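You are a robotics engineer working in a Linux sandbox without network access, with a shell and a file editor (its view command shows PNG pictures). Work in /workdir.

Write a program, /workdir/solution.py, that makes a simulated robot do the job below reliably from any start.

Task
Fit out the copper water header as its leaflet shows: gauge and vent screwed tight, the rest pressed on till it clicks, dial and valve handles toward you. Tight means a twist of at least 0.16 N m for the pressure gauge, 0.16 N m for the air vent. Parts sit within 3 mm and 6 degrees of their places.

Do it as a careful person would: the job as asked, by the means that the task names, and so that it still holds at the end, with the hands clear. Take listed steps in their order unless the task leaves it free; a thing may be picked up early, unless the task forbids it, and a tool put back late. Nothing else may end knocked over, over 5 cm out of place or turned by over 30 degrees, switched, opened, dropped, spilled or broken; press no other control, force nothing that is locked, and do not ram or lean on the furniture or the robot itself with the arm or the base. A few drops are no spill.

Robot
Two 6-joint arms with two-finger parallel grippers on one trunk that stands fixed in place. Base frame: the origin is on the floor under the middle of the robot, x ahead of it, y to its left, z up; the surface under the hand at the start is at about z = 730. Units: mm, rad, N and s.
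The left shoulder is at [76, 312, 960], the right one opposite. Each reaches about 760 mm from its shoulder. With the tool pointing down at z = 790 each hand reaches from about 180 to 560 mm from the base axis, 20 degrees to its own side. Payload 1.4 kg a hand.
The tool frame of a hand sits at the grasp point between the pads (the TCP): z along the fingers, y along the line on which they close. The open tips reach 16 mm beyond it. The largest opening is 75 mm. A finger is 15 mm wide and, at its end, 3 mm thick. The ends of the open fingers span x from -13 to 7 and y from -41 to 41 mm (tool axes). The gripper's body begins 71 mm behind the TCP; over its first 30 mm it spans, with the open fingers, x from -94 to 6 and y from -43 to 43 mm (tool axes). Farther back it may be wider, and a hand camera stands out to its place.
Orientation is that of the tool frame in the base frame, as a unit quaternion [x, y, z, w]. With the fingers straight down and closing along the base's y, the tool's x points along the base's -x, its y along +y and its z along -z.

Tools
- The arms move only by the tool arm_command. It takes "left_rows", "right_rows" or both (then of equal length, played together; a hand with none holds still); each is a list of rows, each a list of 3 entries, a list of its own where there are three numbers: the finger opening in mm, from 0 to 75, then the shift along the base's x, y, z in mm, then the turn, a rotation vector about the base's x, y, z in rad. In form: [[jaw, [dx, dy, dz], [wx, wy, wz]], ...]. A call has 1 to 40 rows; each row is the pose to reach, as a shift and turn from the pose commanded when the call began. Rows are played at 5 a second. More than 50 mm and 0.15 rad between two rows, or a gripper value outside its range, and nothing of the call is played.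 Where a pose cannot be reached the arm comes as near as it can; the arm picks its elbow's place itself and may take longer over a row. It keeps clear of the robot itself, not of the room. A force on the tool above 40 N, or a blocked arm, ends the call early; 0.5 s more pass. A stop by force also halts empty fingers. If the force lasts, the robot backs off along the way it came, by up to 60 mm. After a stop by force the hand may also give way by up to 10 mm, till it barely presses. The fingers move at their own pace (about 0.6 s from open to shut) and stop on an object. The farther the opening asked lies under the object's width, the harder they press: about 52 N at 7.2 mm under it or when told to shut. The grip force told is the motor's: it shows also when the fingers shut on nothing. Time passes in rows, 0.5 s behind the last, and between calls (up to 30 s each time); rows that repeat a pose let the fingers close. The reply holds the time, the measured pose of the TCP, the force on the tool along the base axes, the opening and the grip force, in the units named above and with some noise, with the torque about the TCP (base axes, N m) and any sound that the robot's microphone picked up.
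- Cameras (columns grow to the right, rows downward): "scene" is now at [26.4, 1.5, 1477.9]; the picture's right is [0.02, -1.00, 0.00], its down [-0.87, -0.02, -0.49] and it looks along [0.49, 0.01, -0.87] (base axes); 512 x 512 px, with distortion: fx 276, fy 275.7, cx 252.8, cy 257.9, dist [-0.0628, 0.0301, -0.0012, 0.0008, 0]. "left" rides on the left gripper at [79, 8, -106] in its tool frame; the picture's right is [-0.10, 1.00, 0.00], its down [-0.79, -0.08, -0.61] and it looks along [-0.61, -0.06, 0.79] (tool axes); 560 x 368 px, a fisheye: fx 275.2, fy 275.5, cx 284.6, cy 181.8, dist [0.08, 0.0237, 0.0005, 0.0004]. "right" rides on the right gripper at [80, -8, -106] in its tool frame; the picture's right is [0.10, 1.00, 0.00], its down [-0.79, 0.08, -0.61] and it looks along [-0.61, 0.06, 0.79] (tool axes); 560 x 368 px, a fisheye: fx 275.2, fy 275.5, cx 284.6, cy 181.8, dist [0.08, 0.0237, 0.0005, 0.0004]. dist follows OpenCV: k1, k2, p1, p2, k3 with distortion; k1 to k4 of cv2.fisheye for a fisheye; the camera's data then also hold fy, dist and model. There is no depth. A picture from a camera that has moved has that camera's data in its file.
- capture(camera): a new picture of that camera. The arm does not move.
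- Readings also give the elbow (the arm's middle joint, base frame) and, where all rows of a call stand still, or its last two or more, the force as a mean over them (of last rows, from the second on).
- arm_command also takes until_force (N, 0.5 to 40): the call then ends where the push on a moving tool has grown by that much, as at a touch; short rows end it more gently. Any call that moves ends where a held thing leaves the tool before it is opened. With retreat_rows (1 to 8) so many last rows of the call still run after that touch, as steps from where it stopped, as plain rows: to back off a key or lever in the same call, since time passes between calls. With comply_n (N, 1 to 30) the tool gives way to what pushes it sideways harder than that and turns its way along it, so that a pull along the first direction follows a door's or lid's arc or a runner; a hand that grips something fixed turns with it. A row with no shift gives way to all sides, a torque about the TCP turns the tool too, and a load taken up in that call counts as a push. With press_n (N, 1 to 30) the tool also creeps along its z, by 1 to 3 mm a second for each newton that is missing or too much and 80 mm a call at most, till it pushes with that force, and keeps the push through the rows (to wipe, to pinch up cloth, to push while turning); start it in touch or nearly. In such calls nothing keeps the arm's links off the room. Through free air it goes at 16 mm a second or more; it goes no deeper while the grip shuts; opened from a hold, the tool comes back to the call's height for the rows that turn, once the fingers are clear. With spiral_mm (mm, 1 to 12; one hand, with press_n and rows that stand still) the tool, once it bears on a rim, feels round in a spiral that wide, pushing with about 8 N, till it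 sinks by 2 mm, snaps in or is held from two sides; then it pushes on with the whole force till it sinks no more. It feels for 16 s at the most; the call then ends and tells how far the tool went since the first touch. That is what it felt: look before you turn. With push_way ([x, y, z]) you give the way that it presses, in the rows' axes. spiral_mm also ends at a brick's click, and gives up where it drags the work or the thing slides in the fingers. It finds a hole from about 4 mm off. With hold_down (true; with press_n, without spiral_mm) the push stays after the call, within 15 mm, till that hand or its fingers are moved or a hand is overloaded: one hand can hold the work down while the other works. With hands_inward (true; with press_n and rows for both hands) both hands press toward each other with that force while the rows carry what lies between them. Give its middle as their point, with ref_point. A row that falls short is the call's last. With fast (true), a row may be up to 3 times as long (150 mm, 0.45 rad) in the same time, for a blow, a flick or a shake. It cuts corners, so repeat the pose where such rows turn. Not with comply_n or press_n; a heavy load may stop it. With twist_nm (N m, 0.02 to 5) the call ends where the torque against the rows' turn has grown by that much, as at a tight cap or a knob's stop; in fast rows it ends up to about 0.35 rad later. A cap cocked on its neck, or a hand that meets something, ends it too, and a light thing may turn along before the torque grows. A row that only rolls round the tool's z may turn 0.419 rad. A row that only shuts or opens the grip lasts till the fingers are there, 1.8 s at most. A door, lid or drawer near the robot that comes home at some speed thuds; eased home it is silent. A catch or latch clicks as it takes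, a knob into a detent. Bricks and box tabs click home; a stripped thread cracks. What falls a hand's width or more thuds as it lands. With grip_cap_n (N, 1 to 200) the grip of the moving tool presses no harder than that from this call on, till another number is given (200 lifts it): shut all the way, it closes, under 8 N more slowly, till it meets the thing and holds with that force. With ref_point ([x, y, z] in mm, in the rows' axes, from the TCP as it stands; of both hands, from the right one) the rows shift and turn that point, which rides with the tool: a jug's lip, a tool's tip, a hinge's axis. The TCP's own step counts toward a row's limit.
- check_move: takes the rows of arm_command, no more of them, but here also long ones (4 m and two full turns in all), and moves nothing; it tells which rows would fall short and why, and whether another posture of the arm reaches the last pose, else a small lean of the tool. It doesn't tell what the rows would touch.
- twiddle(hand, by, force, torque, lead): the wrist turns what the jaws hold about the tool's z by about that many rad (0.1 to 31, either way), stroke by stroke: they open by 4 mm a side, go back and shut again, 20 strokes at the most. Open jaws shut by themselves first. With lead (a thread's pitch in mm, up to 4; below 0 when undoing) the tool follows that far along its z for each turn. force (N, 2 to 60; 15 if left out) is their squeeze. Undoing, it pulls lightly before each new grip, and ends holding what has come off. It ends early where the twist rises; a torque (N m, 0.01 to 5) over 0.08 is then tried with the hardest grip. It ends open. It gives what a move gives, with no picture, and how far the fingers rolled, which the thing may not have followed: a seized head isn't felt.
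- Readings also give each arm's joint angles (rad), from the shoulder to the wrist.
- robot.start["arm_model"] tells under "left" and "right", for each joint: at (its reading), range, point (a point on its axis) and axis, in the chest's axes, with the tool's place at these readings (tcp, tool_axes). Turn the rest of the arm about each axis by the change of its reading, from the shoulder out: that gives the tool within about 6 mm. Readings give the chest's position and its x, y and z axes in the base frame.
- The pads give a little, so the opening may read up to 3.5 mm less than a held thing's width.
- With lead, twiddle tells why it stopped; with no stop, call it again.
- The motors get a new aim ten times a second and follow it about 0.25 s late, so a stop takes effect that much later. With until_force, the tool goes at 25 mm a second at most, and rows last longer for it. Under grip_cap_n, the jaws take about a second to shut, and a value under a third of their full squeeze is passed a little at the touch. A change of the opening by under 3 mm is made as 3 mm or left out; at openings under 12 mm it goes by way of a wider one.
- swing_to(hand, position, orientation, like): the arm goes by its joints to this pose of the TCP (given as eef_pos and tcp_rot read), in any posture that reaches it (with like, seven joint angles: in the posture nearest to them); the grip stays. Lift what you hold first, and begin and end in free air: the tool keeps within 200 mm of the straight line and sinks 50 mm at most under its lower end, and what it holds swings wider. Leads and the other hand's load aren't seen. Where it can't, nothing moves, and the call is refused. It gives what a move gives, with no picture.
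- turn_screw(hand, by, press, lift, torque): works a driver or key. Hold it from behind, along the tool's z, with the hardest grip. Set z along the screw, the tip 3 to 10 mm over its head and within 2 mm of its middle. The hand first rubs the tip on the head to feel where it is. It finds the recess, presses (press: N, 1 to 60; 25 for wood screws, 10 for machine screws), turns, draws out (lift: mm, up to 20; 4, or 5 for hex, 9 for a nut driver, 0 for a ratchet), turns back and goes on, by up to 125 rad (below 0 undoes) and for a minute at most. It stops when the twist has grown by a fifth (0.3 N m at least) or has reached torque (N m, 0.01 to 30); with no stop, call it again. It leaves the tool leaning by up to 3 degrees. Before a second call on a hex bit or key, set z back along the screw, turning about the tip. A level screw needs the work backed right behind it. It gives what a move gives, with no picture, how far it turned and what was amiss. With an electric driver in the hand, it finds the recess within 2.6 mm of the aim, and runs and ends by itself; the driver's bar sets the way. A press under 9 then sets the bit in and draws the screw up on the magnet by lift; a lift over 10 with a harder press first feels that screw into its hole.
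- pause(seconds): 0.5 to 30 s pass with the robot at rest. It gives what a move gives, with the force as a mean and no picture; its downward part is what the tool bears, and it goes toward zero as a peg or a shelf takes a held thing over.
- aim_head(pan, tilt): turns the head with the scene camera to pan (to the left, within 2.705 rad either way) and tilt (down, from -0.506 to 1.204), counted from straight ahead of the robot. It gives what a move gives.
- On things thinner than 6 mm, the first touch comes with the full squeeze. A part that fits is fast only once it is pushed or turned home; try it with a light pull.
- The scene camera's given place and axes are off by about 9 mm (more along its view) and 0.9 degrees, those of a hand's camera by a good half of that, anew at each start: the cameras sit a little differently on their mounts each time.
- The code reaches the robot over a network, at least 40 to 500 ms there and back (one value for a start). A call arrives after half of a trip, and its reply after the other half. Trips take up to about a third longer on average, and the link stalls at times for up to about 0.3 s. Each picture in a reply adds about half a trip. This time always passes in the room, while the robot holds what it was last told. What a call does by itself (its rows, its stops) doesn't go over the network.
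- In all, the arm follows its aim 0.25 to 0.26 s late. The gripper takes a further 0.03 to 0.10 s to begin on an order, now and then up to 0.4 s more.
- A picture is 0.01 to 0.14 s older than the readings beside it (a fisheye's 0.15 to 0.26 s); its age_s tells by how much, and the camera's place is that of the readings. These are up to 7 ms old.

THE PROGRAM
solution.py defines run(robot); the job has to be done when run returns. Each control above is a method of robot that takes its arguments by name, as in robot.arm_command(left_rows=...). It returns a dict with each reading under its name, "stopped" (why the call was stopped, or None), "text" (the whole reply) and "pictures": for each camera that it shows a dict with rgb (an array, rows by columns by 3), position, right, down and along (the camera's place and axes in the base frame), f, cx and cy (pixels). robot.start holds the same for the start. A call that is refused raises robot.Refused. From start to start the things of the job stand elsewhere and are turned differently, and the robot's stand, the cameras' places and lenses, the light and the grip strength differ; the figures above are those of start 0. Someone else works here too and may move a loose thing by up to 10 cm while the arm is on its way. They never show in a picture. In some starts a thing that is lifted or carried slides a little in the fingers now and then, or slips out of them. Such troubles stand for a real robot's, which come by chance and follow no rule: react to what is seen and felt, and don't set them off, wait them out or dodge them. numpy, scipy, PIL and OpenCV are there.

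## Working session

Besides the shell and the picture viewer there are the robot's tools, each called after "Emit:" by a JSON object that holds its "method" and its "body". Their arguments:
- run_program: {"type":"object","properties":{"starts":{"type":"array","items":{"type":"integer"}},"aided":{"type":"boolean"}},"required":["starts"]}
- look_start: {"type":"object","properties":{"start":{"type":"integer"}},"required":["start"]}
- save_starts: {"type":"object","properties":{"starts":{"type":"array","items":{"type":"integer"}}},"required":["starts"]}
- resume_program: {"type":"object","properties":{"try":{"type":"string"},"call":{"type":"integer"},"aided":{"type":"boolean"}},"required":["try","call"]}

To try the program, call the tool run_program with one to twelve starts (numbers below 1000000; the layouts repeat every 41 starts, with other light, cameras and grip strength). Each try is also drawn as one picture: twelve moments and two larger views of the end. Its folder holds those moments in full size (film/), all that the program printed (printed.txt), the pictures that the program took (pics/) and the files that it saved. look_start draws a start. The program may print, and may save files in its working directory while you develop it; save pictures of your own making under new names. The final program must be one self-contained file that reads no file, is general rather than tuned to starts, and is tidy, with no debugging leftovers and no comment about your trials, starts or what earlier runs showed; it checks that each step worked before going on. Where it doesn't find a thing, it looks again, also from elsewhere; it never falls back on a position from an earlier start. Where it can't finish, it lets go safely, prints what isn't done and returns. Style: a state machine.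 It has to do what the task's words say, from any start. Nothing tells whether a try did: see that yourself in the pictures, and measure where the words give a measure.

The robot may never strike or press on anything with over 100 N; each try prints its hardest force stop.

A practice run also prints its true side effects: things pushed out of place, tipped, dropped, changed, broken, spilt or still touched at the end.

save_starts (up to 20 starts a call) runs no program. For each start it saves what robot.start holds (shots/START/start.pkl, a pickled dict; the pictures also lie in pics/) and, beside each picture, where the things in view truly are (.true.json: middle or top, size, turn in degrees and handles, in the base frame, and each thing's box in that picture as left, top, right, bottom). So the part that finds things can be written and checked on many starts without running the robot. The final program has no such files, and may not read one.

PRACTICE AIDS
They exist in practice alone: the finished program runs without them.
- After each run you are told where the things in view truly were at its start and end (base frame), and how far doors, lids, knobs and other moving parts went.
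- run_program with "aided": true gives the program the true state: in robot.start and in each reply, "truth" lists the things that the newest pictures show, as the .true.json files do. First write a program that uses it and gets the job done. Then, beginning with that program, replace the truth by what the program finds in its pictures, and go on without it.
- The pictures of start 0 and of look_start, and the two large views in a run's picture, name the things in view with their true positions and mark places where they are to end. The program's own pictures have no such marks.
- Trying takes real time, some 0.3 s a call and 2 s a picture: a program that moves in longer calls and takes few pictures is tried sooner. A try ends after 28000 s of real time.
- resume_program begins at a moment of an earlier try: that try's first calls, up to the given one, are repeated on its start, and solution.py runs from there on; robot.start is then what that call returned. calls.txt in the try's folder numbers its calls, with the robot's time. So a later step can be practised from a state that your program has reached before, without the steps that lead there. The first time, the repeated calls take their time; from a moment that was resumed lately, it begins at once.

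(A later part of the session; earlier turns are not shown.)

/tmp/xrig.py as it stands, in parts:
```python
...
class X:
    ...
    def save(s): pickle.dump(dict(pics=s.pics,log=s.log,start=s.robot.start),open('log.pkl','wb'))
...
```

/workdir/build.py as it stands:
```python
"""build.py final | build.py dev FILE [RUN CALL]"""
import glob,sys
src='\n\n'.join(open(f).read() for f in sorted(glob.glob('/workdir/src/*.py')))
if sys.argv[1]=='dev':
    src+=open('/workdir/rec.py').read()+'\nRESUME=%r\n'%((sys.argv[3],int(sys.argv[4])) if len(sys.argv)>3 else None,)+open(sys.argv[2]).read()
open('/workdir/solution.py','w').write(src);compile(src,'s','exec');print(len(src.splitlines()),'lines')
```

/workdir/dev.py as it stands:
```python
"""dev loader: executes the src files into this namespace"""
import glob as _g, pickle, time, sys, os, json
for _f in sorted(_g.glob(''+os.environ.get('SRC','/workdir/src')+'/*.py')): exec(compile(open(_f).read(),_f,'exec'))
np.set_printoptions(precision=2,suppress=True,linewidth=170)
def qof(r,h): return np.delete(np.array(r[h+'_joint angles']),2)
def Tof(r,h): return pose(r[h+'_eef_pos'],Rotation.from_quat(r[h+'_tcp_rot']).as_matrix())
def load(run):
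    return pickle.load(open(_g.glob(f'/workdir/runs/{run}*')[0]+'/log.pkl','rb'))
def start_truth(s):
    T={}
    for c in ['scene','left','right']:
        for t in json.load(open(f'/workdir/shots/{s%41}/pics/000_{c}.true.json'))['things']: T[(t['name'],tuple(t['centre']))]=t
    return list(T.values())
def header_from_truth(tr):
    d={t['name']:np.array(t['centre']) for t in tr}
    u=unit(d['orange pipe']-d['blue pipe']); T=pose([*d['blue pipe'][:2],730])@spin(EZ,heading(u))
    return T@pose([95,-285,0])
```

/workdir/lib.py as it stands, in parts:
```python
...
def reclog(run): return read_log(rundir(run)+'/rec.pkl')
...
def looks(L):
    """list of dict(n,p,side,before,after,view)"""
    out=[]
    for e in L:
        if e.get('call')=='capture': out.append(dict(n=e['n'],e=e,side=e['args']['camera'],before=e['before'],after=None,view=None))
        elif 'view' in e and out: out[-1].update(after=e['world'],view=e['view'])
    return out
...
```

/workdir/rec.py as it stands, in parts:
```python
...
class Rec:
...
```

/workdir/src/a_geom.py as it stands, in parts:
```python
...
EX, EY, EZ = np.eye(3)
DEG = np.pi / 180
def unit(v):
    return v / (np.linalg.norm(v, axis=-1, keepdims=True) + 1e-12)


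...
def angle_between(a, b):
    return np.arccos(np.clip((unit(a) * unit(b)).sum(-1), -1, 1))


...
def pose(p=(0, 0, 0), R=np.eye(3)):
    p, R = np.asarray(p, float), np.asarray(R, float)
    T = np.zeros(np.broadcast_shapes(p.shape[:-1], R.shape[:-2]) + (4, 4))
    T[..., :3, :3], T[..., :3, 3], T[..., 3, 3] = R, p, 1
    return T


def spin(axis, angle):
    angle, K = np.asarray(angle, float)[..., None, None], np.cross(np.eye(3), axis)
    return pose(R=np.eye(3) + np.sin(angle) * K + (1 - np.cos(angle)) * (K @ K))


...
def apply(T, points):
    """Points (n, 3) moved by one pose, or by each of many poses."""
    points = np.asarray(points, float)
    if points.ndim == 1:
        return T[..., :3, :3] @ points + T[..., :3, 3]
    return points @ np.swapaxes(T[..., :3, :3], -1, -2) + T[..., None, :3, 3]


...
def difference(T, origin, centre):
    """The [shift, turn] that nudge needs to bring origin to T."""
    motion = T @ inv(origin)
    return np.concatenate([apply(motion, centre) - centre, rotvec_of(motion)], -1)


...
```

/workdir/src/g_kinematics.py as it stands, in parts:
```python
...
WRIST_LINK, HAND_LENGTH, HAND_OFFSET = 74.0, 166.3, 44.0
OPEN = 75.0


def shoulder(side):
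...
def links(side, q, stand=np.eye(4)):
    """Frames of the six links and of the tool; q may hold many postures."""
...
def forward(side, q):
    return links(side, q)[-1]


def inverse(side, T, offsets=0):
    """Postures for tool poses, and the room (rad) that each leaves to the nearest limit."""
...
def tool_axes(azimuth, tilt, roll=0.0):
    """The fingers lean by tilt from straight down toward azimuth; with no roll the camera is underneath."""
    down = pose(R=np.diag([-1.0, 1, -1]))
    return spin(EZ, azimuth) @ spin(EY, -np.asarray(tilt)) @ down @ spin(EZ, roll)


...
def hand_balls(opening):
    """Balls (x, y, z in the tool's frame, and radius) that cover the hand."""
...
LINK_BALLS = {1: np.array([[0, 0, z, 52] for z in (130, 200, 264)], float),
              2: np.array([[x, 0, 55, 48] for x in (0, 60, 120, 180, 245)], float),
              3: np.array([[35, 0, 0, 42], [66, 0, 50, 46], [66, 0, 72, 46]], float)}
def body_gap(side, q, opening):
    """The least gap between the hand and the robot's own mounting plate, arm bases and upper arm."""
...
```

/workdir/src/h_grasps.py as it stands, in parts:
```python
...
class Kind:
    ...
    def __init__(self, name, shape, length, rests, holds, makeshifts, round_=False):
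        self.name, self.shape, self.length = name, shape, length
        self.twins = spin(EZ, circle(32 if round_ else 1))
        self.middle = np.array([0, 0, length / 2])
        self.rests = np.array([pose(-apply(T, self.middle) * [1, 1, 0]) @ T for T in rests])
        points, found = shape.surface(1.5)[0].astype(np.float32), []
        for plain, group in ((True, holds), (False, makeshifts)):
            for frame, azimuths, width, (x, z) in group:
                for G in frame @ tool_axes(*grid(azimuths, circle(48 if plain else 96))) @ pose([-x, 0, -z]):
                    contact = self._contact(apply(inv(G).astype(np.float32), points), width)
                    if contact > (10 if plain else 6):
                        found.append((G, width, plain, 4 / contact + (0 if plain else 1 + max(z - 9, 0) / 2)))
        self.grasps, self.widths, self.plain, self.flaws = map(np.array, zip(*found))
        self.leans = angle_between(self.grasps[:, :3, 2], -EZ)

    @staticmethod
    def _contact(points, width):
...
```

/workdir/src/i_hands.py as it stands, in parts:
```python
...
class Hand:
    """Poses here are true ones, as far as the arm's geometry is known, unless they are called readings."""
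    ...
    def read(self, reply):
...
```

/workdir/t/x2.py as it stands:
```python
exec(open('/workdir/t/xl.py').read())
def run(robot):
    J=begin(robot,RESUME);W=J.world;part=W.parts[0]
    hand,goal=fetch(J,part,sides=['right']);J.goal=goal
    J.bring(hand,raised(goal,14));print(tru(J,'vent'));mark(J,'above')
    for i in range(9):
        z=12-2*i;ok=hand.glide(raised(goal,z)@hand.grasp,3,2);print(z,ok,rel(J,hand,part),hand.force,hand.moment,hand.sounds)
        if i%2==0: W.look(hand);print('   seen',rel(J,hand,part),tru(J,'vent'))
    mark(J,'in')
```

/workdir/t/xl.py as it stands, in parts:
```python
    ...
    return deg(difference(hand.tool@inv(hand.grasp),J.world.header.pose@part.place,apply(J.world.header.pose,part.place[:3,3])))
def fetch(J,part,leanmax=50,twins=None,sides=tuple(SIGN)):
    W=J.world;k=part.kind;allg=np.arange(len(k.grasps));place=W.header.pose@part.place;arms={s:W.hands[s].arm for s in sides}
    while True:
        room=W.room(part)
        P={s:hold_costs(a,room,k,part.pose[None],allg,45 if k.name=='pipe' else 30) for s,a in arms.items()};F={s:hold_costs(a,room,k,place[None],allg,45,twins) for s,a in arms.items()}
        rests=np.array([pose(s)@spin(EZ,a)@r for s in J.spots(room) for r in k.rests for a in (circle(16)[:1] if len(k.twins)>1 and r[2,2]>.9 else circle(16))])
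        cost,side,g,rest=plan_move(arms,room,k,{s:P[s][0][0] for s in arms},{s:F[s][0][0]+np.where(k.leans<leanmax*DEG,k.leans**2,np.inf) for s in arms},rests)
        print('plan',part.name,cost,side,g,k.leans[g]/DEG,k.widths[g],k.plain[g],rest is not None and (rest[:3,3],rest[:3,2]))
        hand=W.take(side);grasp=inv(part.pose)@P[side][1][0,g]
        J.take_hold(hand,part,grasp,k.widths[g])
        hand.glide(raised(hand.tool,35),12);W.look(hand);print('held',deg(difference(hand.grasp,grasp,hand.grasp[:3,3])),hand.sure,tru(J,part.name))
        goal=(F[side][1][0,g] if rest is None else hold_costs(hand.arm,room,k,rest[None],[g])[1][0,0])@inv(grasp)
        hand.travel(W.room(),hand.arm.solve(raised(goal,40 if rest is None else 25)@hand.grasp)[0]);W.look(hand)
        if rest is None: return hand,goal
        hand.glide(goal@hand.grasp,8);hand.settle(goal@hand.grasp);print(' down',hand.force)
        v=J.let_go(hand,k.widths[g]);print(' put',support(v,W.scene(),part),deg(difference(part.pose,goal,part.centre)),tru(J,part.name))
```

Emit:
{"method": "resume_program", "body": {"try": "015_start30", "call": 25, "aided": true}}

```text
start 30: the program ran to its end; ended at 163 s after 73 calls; force stops 0; side effects: wm vent is still touched; picture: runs/017_start30/film.png
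truly, at the start (base frame, mm): red valve middle [294.0, 123.0, 741.0], turned -156.0 degrees; red pipe middle [415.0, 215.0, 781.0], turned 90.0 degrees; blue valve middle [522.0, -61.0, 741.0], turned 4.0 degrees; blue pipe middle [315.0, 215.0, 781.0], turned 90.0 degrees; white valve middle [511.0, -193.0, 741.0], turned -126.0 degrees; white pipe middle [365.0, 215.0, 781.0], turned 90.0 degrees; orange valve middle [305.0, -81.0, 741.0], turned 72.0 degrees; orange pipe middle [465.0, 215.0, 781.0], turned 90.0 degrees; stop cap middle [501.0, 38.0, 745.0], turned 157.0 degrees; stop cap middle [303.0, -293.0, 745.0], turned -104.0 degrees; pressure gauge middle [274.0, -171.0, 741.0], turned -58.0 degrees; air vent middle [327.0, -231.0, 746.0], turned 177.0 degrees; thumb nut middle [305.0, 335.0, 737.0], turned 90.0 degrees; thumb nut middle [375.0, 335.0, 737.0], turned 90.0 degrees; red crank middle [485.0, 328.0, 745.0], turned -90.0 degrees
truly, at the end (base frame, mm): red valve middle [294.0, 123.0, 741.0], turned -156.0 degrees; red pipe middle [415.0, 215.0, 781.0], turned 90.0 degrees; blue valve middle [522.0, -61.0, 741.0], turned 4.0 degrees; blue pipe middle [315.0, 215.0, 781.0], turned 90.0 degrees; white valve middle [511.0, -193.0, 741.0], turned -126.0 degrees; white pipe middle [365.0, 215.0, 781.0], turned 90.0 degrees; orange valve middle [305.0, -81.0, 741.0], turned 72.0 degrees; orange pipe middle [465.0, 215.0, 781.0], turned 90.0 degrees; stop cap middle [501.0, 38.0, 745.0], turned 157.0 degrees; stop cap middle [303.0, -293.0, 745.0], turned -104.0 degrees; pressure gauge middle [274.0, -171.0, 741.0], turned -58.0 degrees; air vent middle [410.0, -264.0, 832.0], turned -104.0 degrees; clear cover middle [270.0, 508.0, 746.0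], turned -90.0 degrees; leaflet middle [705.0, 2.0, 863.0], turned -88.0 degrees
1 -1.08  0.01] 0.7641199853238967 [([327.0, -231.0, 779.0], 58.0, 90, [762.0, 795.0])]
 down [-2.4  0.3  7.1]
 put (np.float64(0.894635002503455), np.int64(198)) [-2.78  0.87  0.89 -1.37 -1.18  0.14] [([317.0, -229.0, 746.0], -135.0, 90, [727.0, 765.0])]
plan air vent 1.6306480345314198 right 42 45.00000000008596 31.8 True False
  approach (np.float64(0.48295644379227226), np.int64(172)) [-9.38  7.24 42.77  0.11  0.19 -0.61]
  approach (np.float64(0.3562535319733789), np.int64(149)) [-2.85  3.85  9.65 -0.38 -0.85 -0.67]
  width 30.6 [-0.5 -1.1  0.6]
held [-1.91  0.49 10.98 -4.46 13.99 -0.29] 0.7732173914434333 [([314.0, -230.0, 780.0], -133.0, 90, [761.0, 798.0])]
  bring [-0.6   0.21 -2.31 -0.67  0.67 -0.51] 0.57
  bring [ 0.97  0.45  0.63  0.88  0.11 -0.69] 0.71
  bring [-2.21 -4.8   1.83 -4.15  1.62  0.4 ] 0.69
  bring [ 1.79  1.62  1.69  1.72 -1.49  0.61] 0.64
  bring [ 1.18  1.24 -1.27  1.86 -0.67 -0.3 ] 0.73
[([410.0, -268.0, 845.0], -102.0, 12, [805.0, 885.0])]
[84] above t=144 real=88 cpu=16 pics=14
12 True [   0.17    1.13   12.26    0.52   -0.05 -101.06] [ 0.8 -1.6 -2.2] [ 0.03  0.   -0.03] []
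   seen [  -0.14    0.61   11.11   -0.2    -0.06 -101.21] [([410.0, -267.0, 844.0], -102.0, 14, [804.0, 884.0])]
10 True [   1.17   -0.49   11.4    -0.05   -0.24 -101.37] [-1.3  1.  -1.3] [ 0.03  0.   -0.03] []
8 True [  -0.6    -0.02    7.52   -0.37    0.48 -101.35] [-2.3  1.1 -1.1] [-0.04 -0.01 -0.01] []
   seen [  -0.17    0.98    7.34    0.54    0.46 -100.97] [([410.0, -267.0, 841.0], -102.0, 13, [801.0, 881.0])]
6 True [  -1.29    0.92    4.82   -0.06    0.16 -101.34] [ 2.4 -1.4 -2. ] [0.02 0.02 0.03] []
4 True [   0.52    0.21    4.97    0.2    -0.19 -101.32] [-0.2  0.8 -1.5] [ 0.01  0.02 -0.02] []
   seen [   0.68   -0.74    5.54    0.26   -0.68 -101.02] [([410.0, -268.0, 839.0], -102.0, 14, [799.0, 879.0])]
2 True [   0.67   -0.52    1.28    0.27   -0.41 -100.94] [-0.2  0.5 -0.9] [-0.01  0.03  0.01] []
0 True [   0.08   -0.51   -0.04   -0.31    0.36 -101.28] [-0.5 -0.3 -0.6] [-0.03  0.02  0.  ] []
   seen [  -0.08   -1.28    2.35   -0.67   -0.01 -100.66] [([411.0, -268.0, 833.0], -102.0, 14, [793.0, 873.0])]
-2 True [  -0.32    2.68    1.37    0.58    0.56 -101.04] [ 1.2 -1.3  1.7] [-0.09  0.06  0.03] []
-4 True [   0.01    4.31    0.49    1.33    1.24 -101.75] [-0.8 -2.2  6.4] [-0.1   0.06  0.04] []
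   seen [   0.26    4.4    -0.04    1.76    1.55 -101.91] [([410.0, -264.0, 832.0], -104.0, 12, [793.0, 872.0])]
[98] in t=163 real=109 cpu=21 pics=19
```

```bash
cd /workdir; head -12 runs/017_start30/printed.txt; ./py - <<'E'
from lib import *
print([k['n'] for k in looks(reclog('017'))])
E
./py lv.py 017 4 1.6 26-80 c=120,60,440,368
```

```text
plan air vent 5.745480703792518 right 13 97.49999999999233 31.8 True (array([ 352.91, -245.19,  745.98]), array([-0.71,  0.71,  0.  ]))
  approach (np.float64(0.8744249858459856), np.int64(201)) [-2.39 -1.83 44.77  0.08 -0.31 -0.55]
  approach (np.float64(0.8835597825956791), np.int64(233)) [-0.49 -1.8   9.82  0.33 -0.77 -1.25]
  width 30.9 [-1.1 -0.8 -0.1]
held [-0.64 -0.13  0.13 -0.01 -1.08  0.01] 0.7641199853238967 [([327.0, -231.0, 779.0], 58.0, 90, [762.0, 795.0])]
 down [-2.4  0.3  7.1]
 put (np.float64(0.894635002503455), np.int64(198)) [-2.78  0.87  0.89 -1.37 -1.18  0.14] [([317.0, -229.0, 746.0], -135.0, 90, [727.0, 765.0])]
plan air vent 1.6306480345314198 right 42 45.00000000008596 31.8 True False
  approach (np.float64(0.48295644379227226), np.int64(172)) [-9.38  7.24 42.77  0.11  0.19 -0.61]
  approach (np.float64(0.3562535319733789), np.int64(149)) [-2.85  3.85  9.65 -0.38 -0.85 -0.67]
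  width 30.6 [-0.5 -1.1  0.6]
held [-1.91  0.49 10.98 -4.46 13.99 -0.29] 0.7732173914434333 [([314.0, -230.0, 780.0], -133.0, 90, [761.0, 798.0])]
[27, 30, 36, 38, 46, 49, 51, 55, 57, 63, 69, 72, 78, 84, 86, 89, 92, 95, 98]
```

View /workdir/v/a.png

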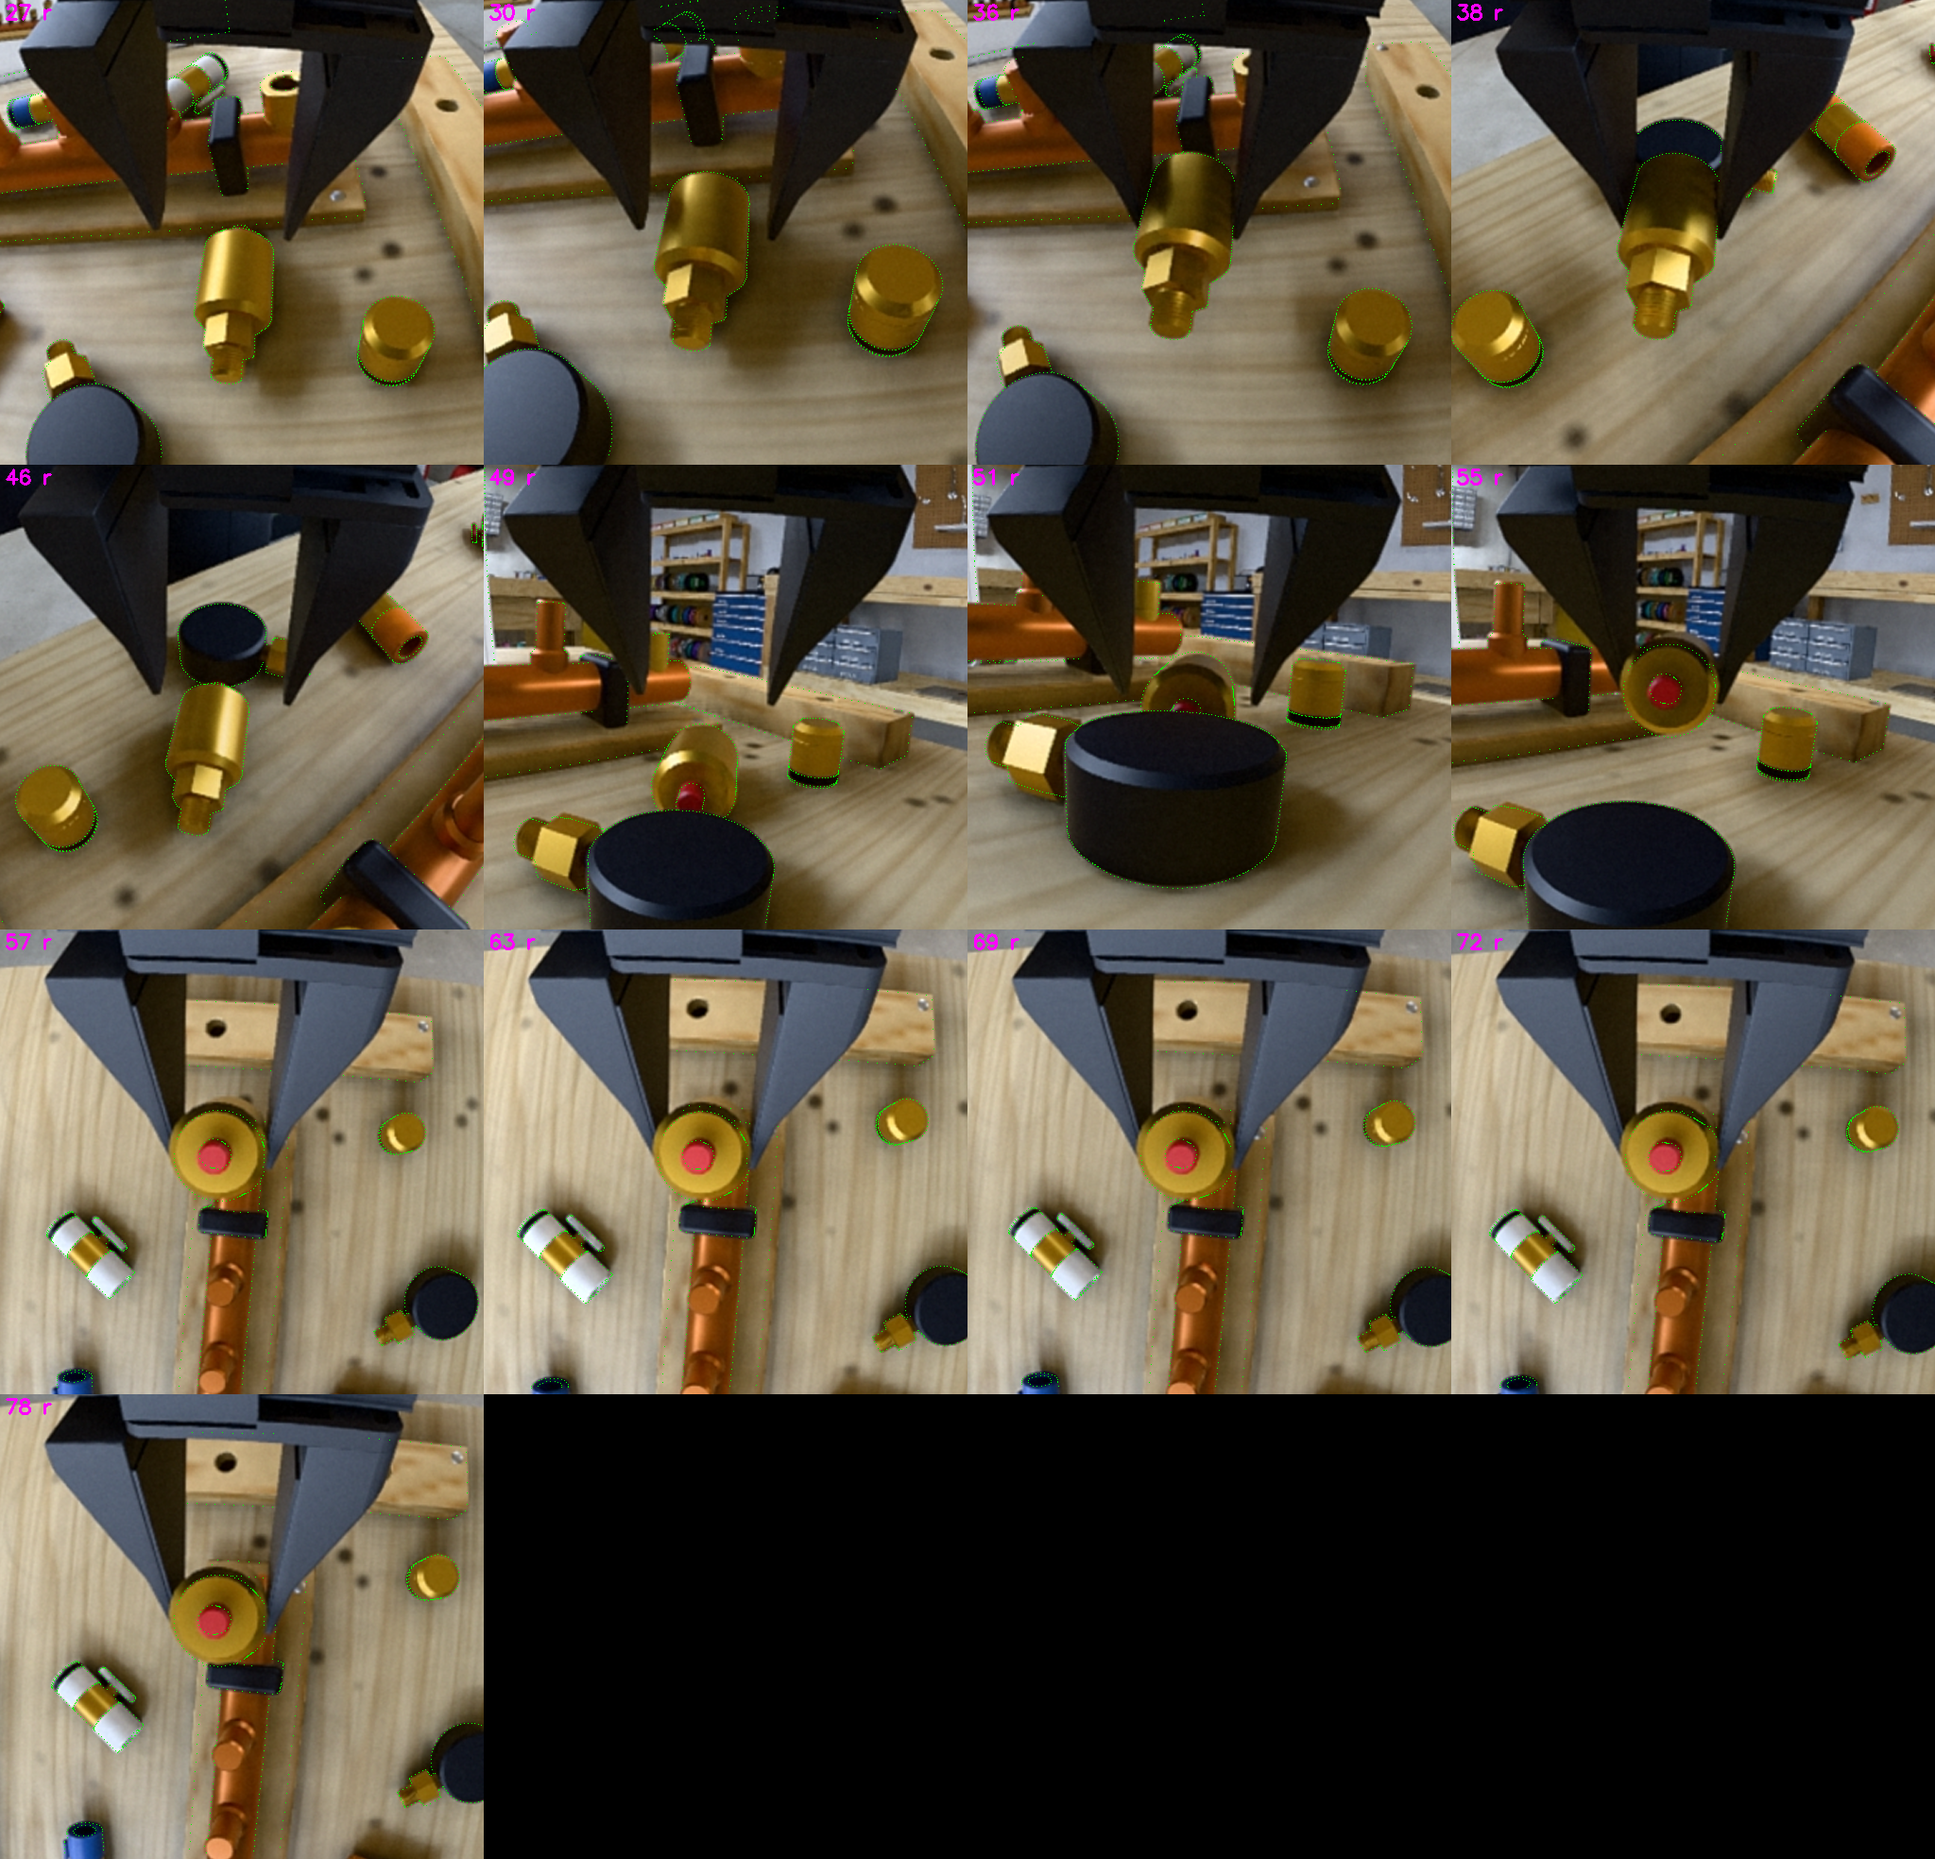

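```bash
cd /workdir; python - <<'E'
p='/workdir/src/h_grasps.py'; s=open(p).read()
s=s.replace('''        self.leans = angle_between(self.grasps[:, :3, 2], -EZ)
''','''        self.leans = angle_between(self.grasps[:, :3, 2], -EZ)
        self.sights = angle_between(apply(self.grasps, CAMERA) - self.middle, EZ)
''')
open(p,'w').write(s)
p='/workdir/src/g_kinematics.py'; s=open(p).read()
s=s.replace('''OPEN = 75.0
''','''OPEN = 75.0
CAMERA = np.array([79.0, 0, -106])
''')
open(p,'w').write(s)
p='/workdir/t/xl.py'; s=open(p).read()
s=s.replace("np.where(k.leans<leanmax*DEG,k.leans**2,np.inf)","np.where((k.leans<leanmax*DEG)&(k.sights>25*DEG),.5*k.leans**2,np.inf)").replace("leanmax=50","leanmax=80")
open(p,'w').write(s)
E
./py build.py dev t/x2.py 015_start30 25
```

```text
2173 lines
```

Emit:
{"method": "resume_program", "body": {"try": "015_start30", "call": 25, "aided": true}}

```text
start 30: the program crashed; ended at 95 s after 19 calls; force stops 0; side effects: none; picture: runs/018_start30/film.png
truly, at the start (base frame, mm): red valve middle [294.0, 123.0, 741.0], turned -156.0 degrees; red pipe middle [415.0, 215.0, 781.0], turned 90.0 degrees; blue valve middle [522.0, -61.0, 741.0], turned 4.0 degrees; blue pipe middle [315.0, 215.0, 781.0], turned 90.0 degrees; white valve middle [511.0, -193.0, 741.0], turned -126.0 degrees; white pipe middle [365.0, 215.0, 781.0], turned 90.0 degrees; orange valve middle [305.0, -81.0, 741.0], turned 72.0 degrees; orange pipe middle [465.0, 215.0, 781.0], turned 90.0 degrees; stop cap middle [501.0, 38.0, 745.0], turned 157.0 degrees; stop cap middle [303.0, -293.0, 745.0], turned -104.0 degrees; pressure gauge middle [274.0, -171.0, 741.0], turned -58.0 degrees; air vent middle [327.0, -231.0, 746.0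], turned 177.0 degrees; thumb nut middle [305.0, 335.0, 737.0], turned 90.0 degrees; thumb nut middle [375.0, 335.0, 737.0], turned 90.0 degrees; red crank middle [485.0, 328.0, 745.0], turned -90.0 degrees
truly, at the end (base frame, mm): red valve middle [294.0, 123.0, 741.0], turned -156.0 degrees; red pipe middle [415.0, 215.0, 781.0], turned 90.0 degrees; blue valve middle [522.0, -61.0, 741.0], turned 4.0 degrees; blue pipe middle [315.0, 215.0, 781.0], turned 90.0 degrees; white valve middle [511.0, -193.0, 741.0], turned -126.0 degrees; white pipe middle [365.0, 215.0, 781.0], turned 90.0 degrees; orange valve middle [305.0, -81.0, 741.0], turned 72.0 degrees; orange pipe middle [465.0, 215.0, 781.0], turned 90.0 degrees; stop cap middle [501.0, 38.0, 745.0], turned 157.0 degrees; stop cap middle [303.0, -293.0, 745.0], turned -104.0 degrees; pressure gauge middle [274.0, -171.0, 741.0], turned -58.0 degrees; air vent middle [261.0, 12.0, 746.0], turned 22.0 degrees; thumb nut middle [305.0, 335.0, 737.0], turned 90.0 degrees; thumb nut middle [375.0, 335.0, 737.0], turned 90.0 degrees; clear cover middle [270.0, 508.0, 746.0], turned -90.0 degrees; red crank middle [485.0, 328.0, 745.0], turned -90.0 degrees
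plan air vent 4.58941685404497 right 15 112.49999999997279 31.8 True (array([280.07, -13.28, 746.01]), array([-0.38,  0.92,  0.  ]))
  approach (np.float64(0.8523934172998932), np.int64(208)) [-7.39  3.43 44.08  0.14 -0.73 -0.1 ]
  approach (np.float64(0.8144857291601584), np.int64(233)) [-1.15 -0.51 11.   -0.38 -1.06 -0.47]
  width 31.2 [-2.   0.2  2.5]
held [ -8.55  -0.16  -6.89  -1.85 -12.09   1.48] 0.4979998669810274 [([326.0, -232.0, 779.0], -62.0, 90, [763.0, 796.0])]
 down [-1.1 -2.4  5. ]
 put (np.float64(0.8890474881415121), np.int64(214)) [ 1.79  0.71  2.47 -1.02 -0.14  0.79] [([261.0, 12.0, 746.0], 22.0, 90, [727.0, 765.0])]
plan air vent 1.667966391742456 right 8 60.000000000041354 31.8 True False
Traceback (most recent call last):
  File "solution.py", line 2168, in run
    hand,goal=fetch(J,part,sides=['right']);J.goal=goal
              ~~~~~^^^^^^^^^^^^^^^^^^^^^^^^
  File "<string>", line 14, in fetch
  File "solution.py", line 1554, in take_hold
    hand.travel(world.room(), hand.arm.solve(pose(45 * way) @ part.pose @ grasp)[0], jaw)
    ~~~~~~~~~~~^^^^^^^^^^^^^^^^^^^^^^^^^^^^^^^^^^^^^^^^^^^^^^^^^^^^^^^^^^^^^^^^^^^^^^^^^^
  File "solution.py", line 1200, in travel
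    raise Trouble("the %s arm was stopped on its way" % self.side)
<run_path>.Trouble: the right arm was stopped on its way
```

```bash
cd /workdir; ./py - <<'E'
from lib import *
L=reclog('018');e=[e for e in L if e.get('call')][-1];print(e['reply']['text'][:1500]);print(len(e['args']['right_rows']))
E
./py lv.py 018 3 2 26-80 c=120,60,440,368; cp v/a.png v/b.png;  ./py lv.py 018 3 2 26-80 c=120,60,440,368 p; ./py - <<'E'
from PIL import Image;import numpy as np
Image.fromarray(np.vstack([np.array(Image.open('v/b.png'))[:616],np.array(Image.open('v/a.png'))[:616]])).save('v/a.png')
E
```

```text
time_s: 95.0
left_eef_pos: [40.4, 542.6, 1017.2]
left_tcp_rot: [0.732, -0.675, -0.07, -0.064]
left_force: [-0.4, 0.1, -0.8]
left_moment: [0.03, 0.0, -0.02]
left_grip_width: 75.0
left_grasp_force: 0.1
left_joint angles: [-1.651, -0.106, 0.0, 1.763, 1.295, 1.571, -0.002]
left_elbow: [60.8, 292.1, 1222.8]
right_eef_pos: [247.6, 35.4, 792.7]
right_tcp_rot: [0.803, -0.556, 0.172, 0.13]
right_force: [-2.4, -4.2, 1.5]
right_moment: [0.02, 0.03, 0.04]
right_grip_width: 45.0
right_grasp_force: 0.1
right_joint angles: [1.239, 1.087, 0.0, 1.082, 1.326, 1.829, -0.646]
right_elbow: [143.1, -60.0, 1083.0]
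right hand out of reach, approached as far as the arm can: row 9 (row 9: the arm would meet the robot's body; short by 3.0 mm and 0.07 rad)
right joints allow a turn about the tool's z of: [2.269, 0.0]
chest position: [-0.0, -0.1, 960.1]
chest axes: [[1.0, 0.0, 0.0], [0.0, 1.0, 0.0], [0.0, 0.0, 1.0]]
head pan, tilt: [0.023, 0.949]
11
```

View /workdir/v/a.png

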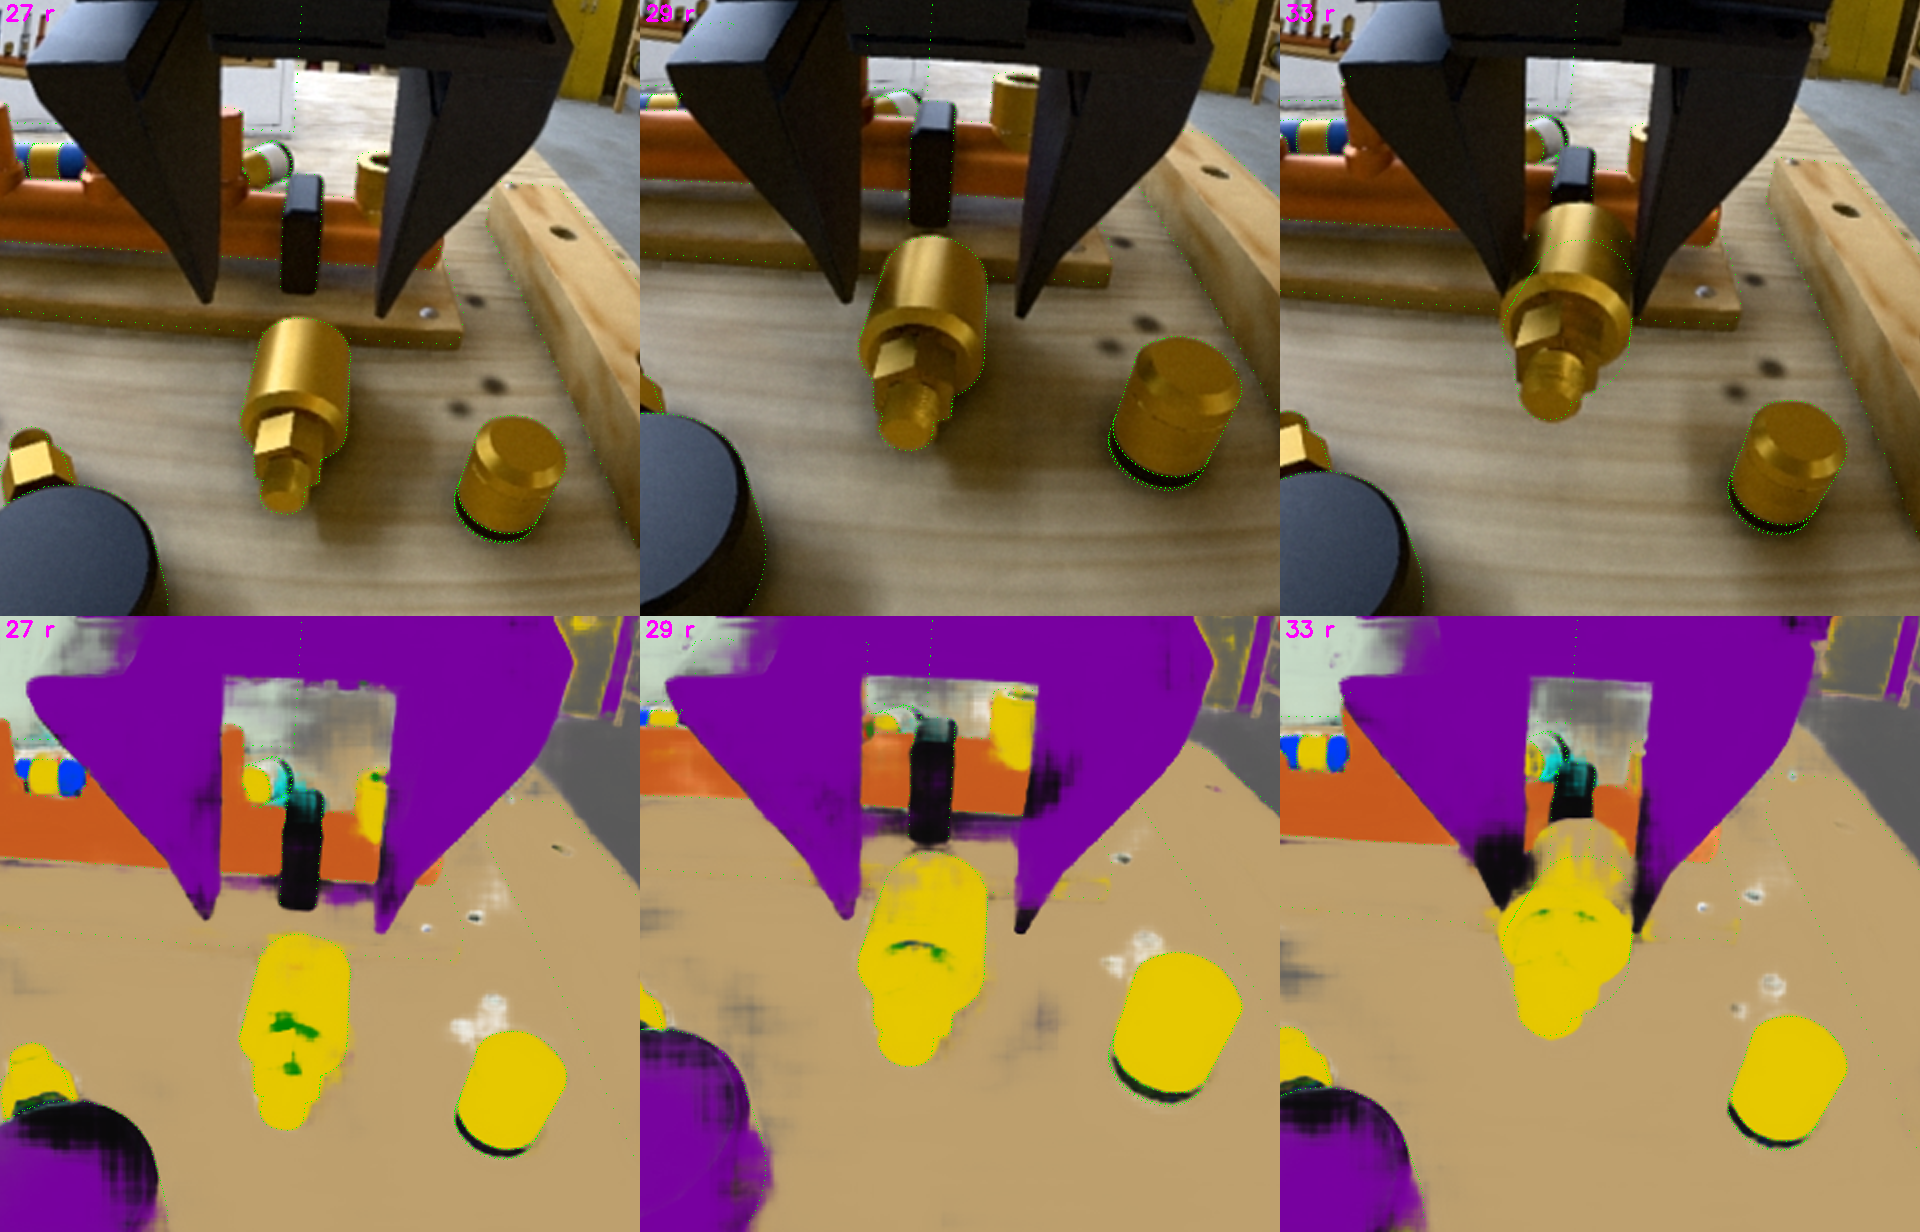

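```bash
cd /workdir; ./py - <<'E'
from lib import *
L=reclog('018');e=[e for e in L if e.get('call')][-1];q=qof(e['reply'],'right');F=links('right',q);b=hand_balls(45)
p=apply(F[-1],b[:,:3]);g=np.hypot(np.maximum(p[:,0]-156,0),np.maximum(np.abs(p[:,2]-825)-35,0))-b[:,3]
for i in np.argsort(g)[:6]: print(b[i],p[i],g[i])
print(body_gap('right',q,45))
for i,bb in LINK_BALLS.items(): print(i,apply(F[i],bb[:,:3]),bb[:,3])
E
ls old/dev1; grep -n "body" -r old/dev1 | head
```

```text
[-84.   34.5 -64.   13. ] [179.53 119.99 815.95] 10.533547904722184
[-78.  26. -80.  20.] [187.32 124.27 832.84] 11.319973829180924
[-64.   34.5 -64.   13. ] [186.01 103.04 824.36] 17.005468540139674
[-56.  26. -80.  20.] [194.44 105.62 842.09] 18.439086528140137
[-44.   34.5 -64.   13. ] [192.48  86.09 832.77] 23.477389175557164
[-34.  26. -80.  20.] [201.56  86.97 851.34] 25.55819922709935
10.533547904722184
1 [[ 104.   -172.29 1020.47]
 [ 124.19 -113.7  1053.03]
 [ 142.64  -60.14 1082.8 ]] [52. 52. 52.]
2 [[ 152.73  -30.85 1128.25]
 [ 168.88   16.03 1094.46]
 [ 185.03   62.9  1060.67]
 [ 201.18  109.78 1026.88]
 [ 218.68  160.56  990.27]] [48. 48. 48. 48. 48.]
3 [[215.65 151.77 961.57]
 [227.44 185.98 915.18]
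 [234.16 205.49 907.56]] [42. 46. 46.]
aid.py
ba0.pkl
ba0.py
boot.py
boot0.pkl
boot0.py
boot1.pkl
bundle.py
cam.py
collect.py
diag.py
dims.pkl
dims.py
e1.py
e2.py
errm.py
f0.txt
f1.txt
feas.py
fing.py
kin.py
leaf.py
rect.py
rms0.pkl
rms1.pkl
state30.pkl
t1.py
xlib.py
xrig.py
zoomfit.py
```

```bash
cd /workdir; cat > t/x3.py <<'E'
def run(robot):
    R=Rec(robot);h=Hand(R,'right');rng=np.random.default_rng(0);out=[];side='right'
    while len(out)<330:
        p=np.array([rng.uniform(120,330),rng.uniform(-600,230),rng.uniform(745,900)])
        T=pose(p)@tool_axes(rng.uniform(-3,3),rng.uniform(0,1.4),0)@spin(EZ,rng.uniform(-3.2,3.2))
        if abs(T[2,1])>.5: continue
        d=unit(np.array([1,0,rng.choice([0,0,1])*1.]))
        Ts=pose(np.arange(20,-1,-1)[:,None]*3*d)@T;q,ok=inverse(side,Ts)
        if ok.min()<.03: continue
        g=body_gap(side,q,45)
        if not(g[0]>35 and g[-1]<0): continue
        if apply(T,hand_balls(45)[:,:3])[:,2].min()<735: continue
        mid=inverse(side,pose([70,0,60])@Ts[0])
        if mid[1]<.03: continue
        qs=np.vstack([np.linspace(h.q,mid[0],12)[1:],np.linspace(mid[0],q[0],4)[1:-1],q])
        if body_gap(side,qs[:13],45).min()<35: continue
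        m=difference(forward(side,qs),h.aim,h.aim[:3,3])
        try: r=robot.check_move(right_rows=[[45.,a[:3].tolist(),a[3:].tolist()] for a in m])
        except Exception as e: print(e);continue
        out.append((qs,r.get('right hand would fall short')))
        if len(out)<4: print(r['text'][:600])
    pickle.dump(out,open('body.pkl','wb'))
E
./py build.py dev t/x3.py
```

```text
2186 lines
```

Emit:
{"method": "run_program", "body": {"starts": [30], "aided": true}}

```text
start 30: the program ran to its end; ended at 59 s after 330 calls; force stops 0; side effects: none; picture: runs/019_start30/film.png
truly, at the start (base frame, mm): red valve middle [294.0, 123.0, 741.0], turned -156.0 degrees; red pipe middle [415.0, 215.0, 781.0], turned 90.0 degrees; blue valve middle [522.0, -61.0, 741.0], turned 4.0 degrees; blue pipe middle [315.0, 215.0, 781.0], turned 90.0 degrees; white valve middle [511.0, -193.0, 741.0], turned -126.0 degrees; white pipe middle [365.0, 215.0, 781.0], turned 90.0 degrees; orange valve middle [305.0, -81.0, 741.0], turned 72.0 degrees; orange pipe middle [465.0, 215.0, 781.0], turned 90.0 degrees; stop cap middle [501.0, 38.0, 745.0], turned 157.0 degrees; stop cap middle [303.0, -293.0, 745.0], turned -104.0 degrees; pressure gauge middle [274.0, -171.0, 741.0], turned -58.0 degrees; air vent middle [327.0, -231.0, 746.0], turned 177.0 degrees; thumb nut middle [305.0, 335.0, 737.0], turned 90.0 degrees; thumb nut middle [375.0, 335.0, 737.0], turned 90.0 degrees; red crank middle [485.0, 328.0, 745.0], turned -90.0 degrees
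truly, at the end (base frame, mm): red valve middle [294.0, 123.0, 741.0], turned -156.0 degrees; red pipe middle [415.0, 215.0, 781.0], turned 90.0 degrees; blue valve middle [522.0, -61.0, 741.0], turned 4.0 degrees; blue pipe middle [315.0, 215.0, 781.0], turned 90.0 degrees; white valve middle [511.0, -193.0, 741.0], turned -126.0 degrees; white pipe middle [365.0, 215.0, 781.0], turned 90.0 degrees; orange valve middle [305.0, -81.0, 741.0], turned 72.0 degrees; orange pipe middle [465.0, 215.0, 781.0], turned 90.0 degrees; stop cap middle [501.0, 38.0, 745.0], turned 157.0 degrees; stop cap middle [303.0, -293.0, 745.0], turned -104.0 degrees; pressure gauge middle [274.0, -171.0, 741.0], turned -58.0 degrees; air vent middle [327.0, -231.0, 746.0], turned 177.0 degrees; thumb nut middle [305.0, 335.0, 737.0], turned 90.0 degrees; thumb nut middle [375.0, 335.0, 737.0], turned 90.0 degrees; red crank middle [485.0, 328.0, 745.0], turned -90.0 degrees
right hand would fall short: row 23, 24, 25, 26, 27, 28, 29, 30, 31, 32, 33, 34 (row 23: the arm would meet the robot's body; short by 5.0 mm and 0.0 rad; no clear posture reaches the last pose from here)
right hand would fall short: row 24, 25, 26, 27, 28, 29, 30, 31, 32, 33, 34 (row 24: the arm would meet the robot's body; short by 5.0 mm and 0.0 rad; no clear posture reaches the last pose from here)
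right hand would fall short: row 25, 26, 27, 28, 29, 30, 31, 32, 33, 34 (row 25: the arm would meet the robot's body; short by 3.0 mm and 0.0 rad; no clear posture reaches the last pose from here; it does with the tool turned by [-0.175, 0.454, -0.192] rad about the base axes)
```

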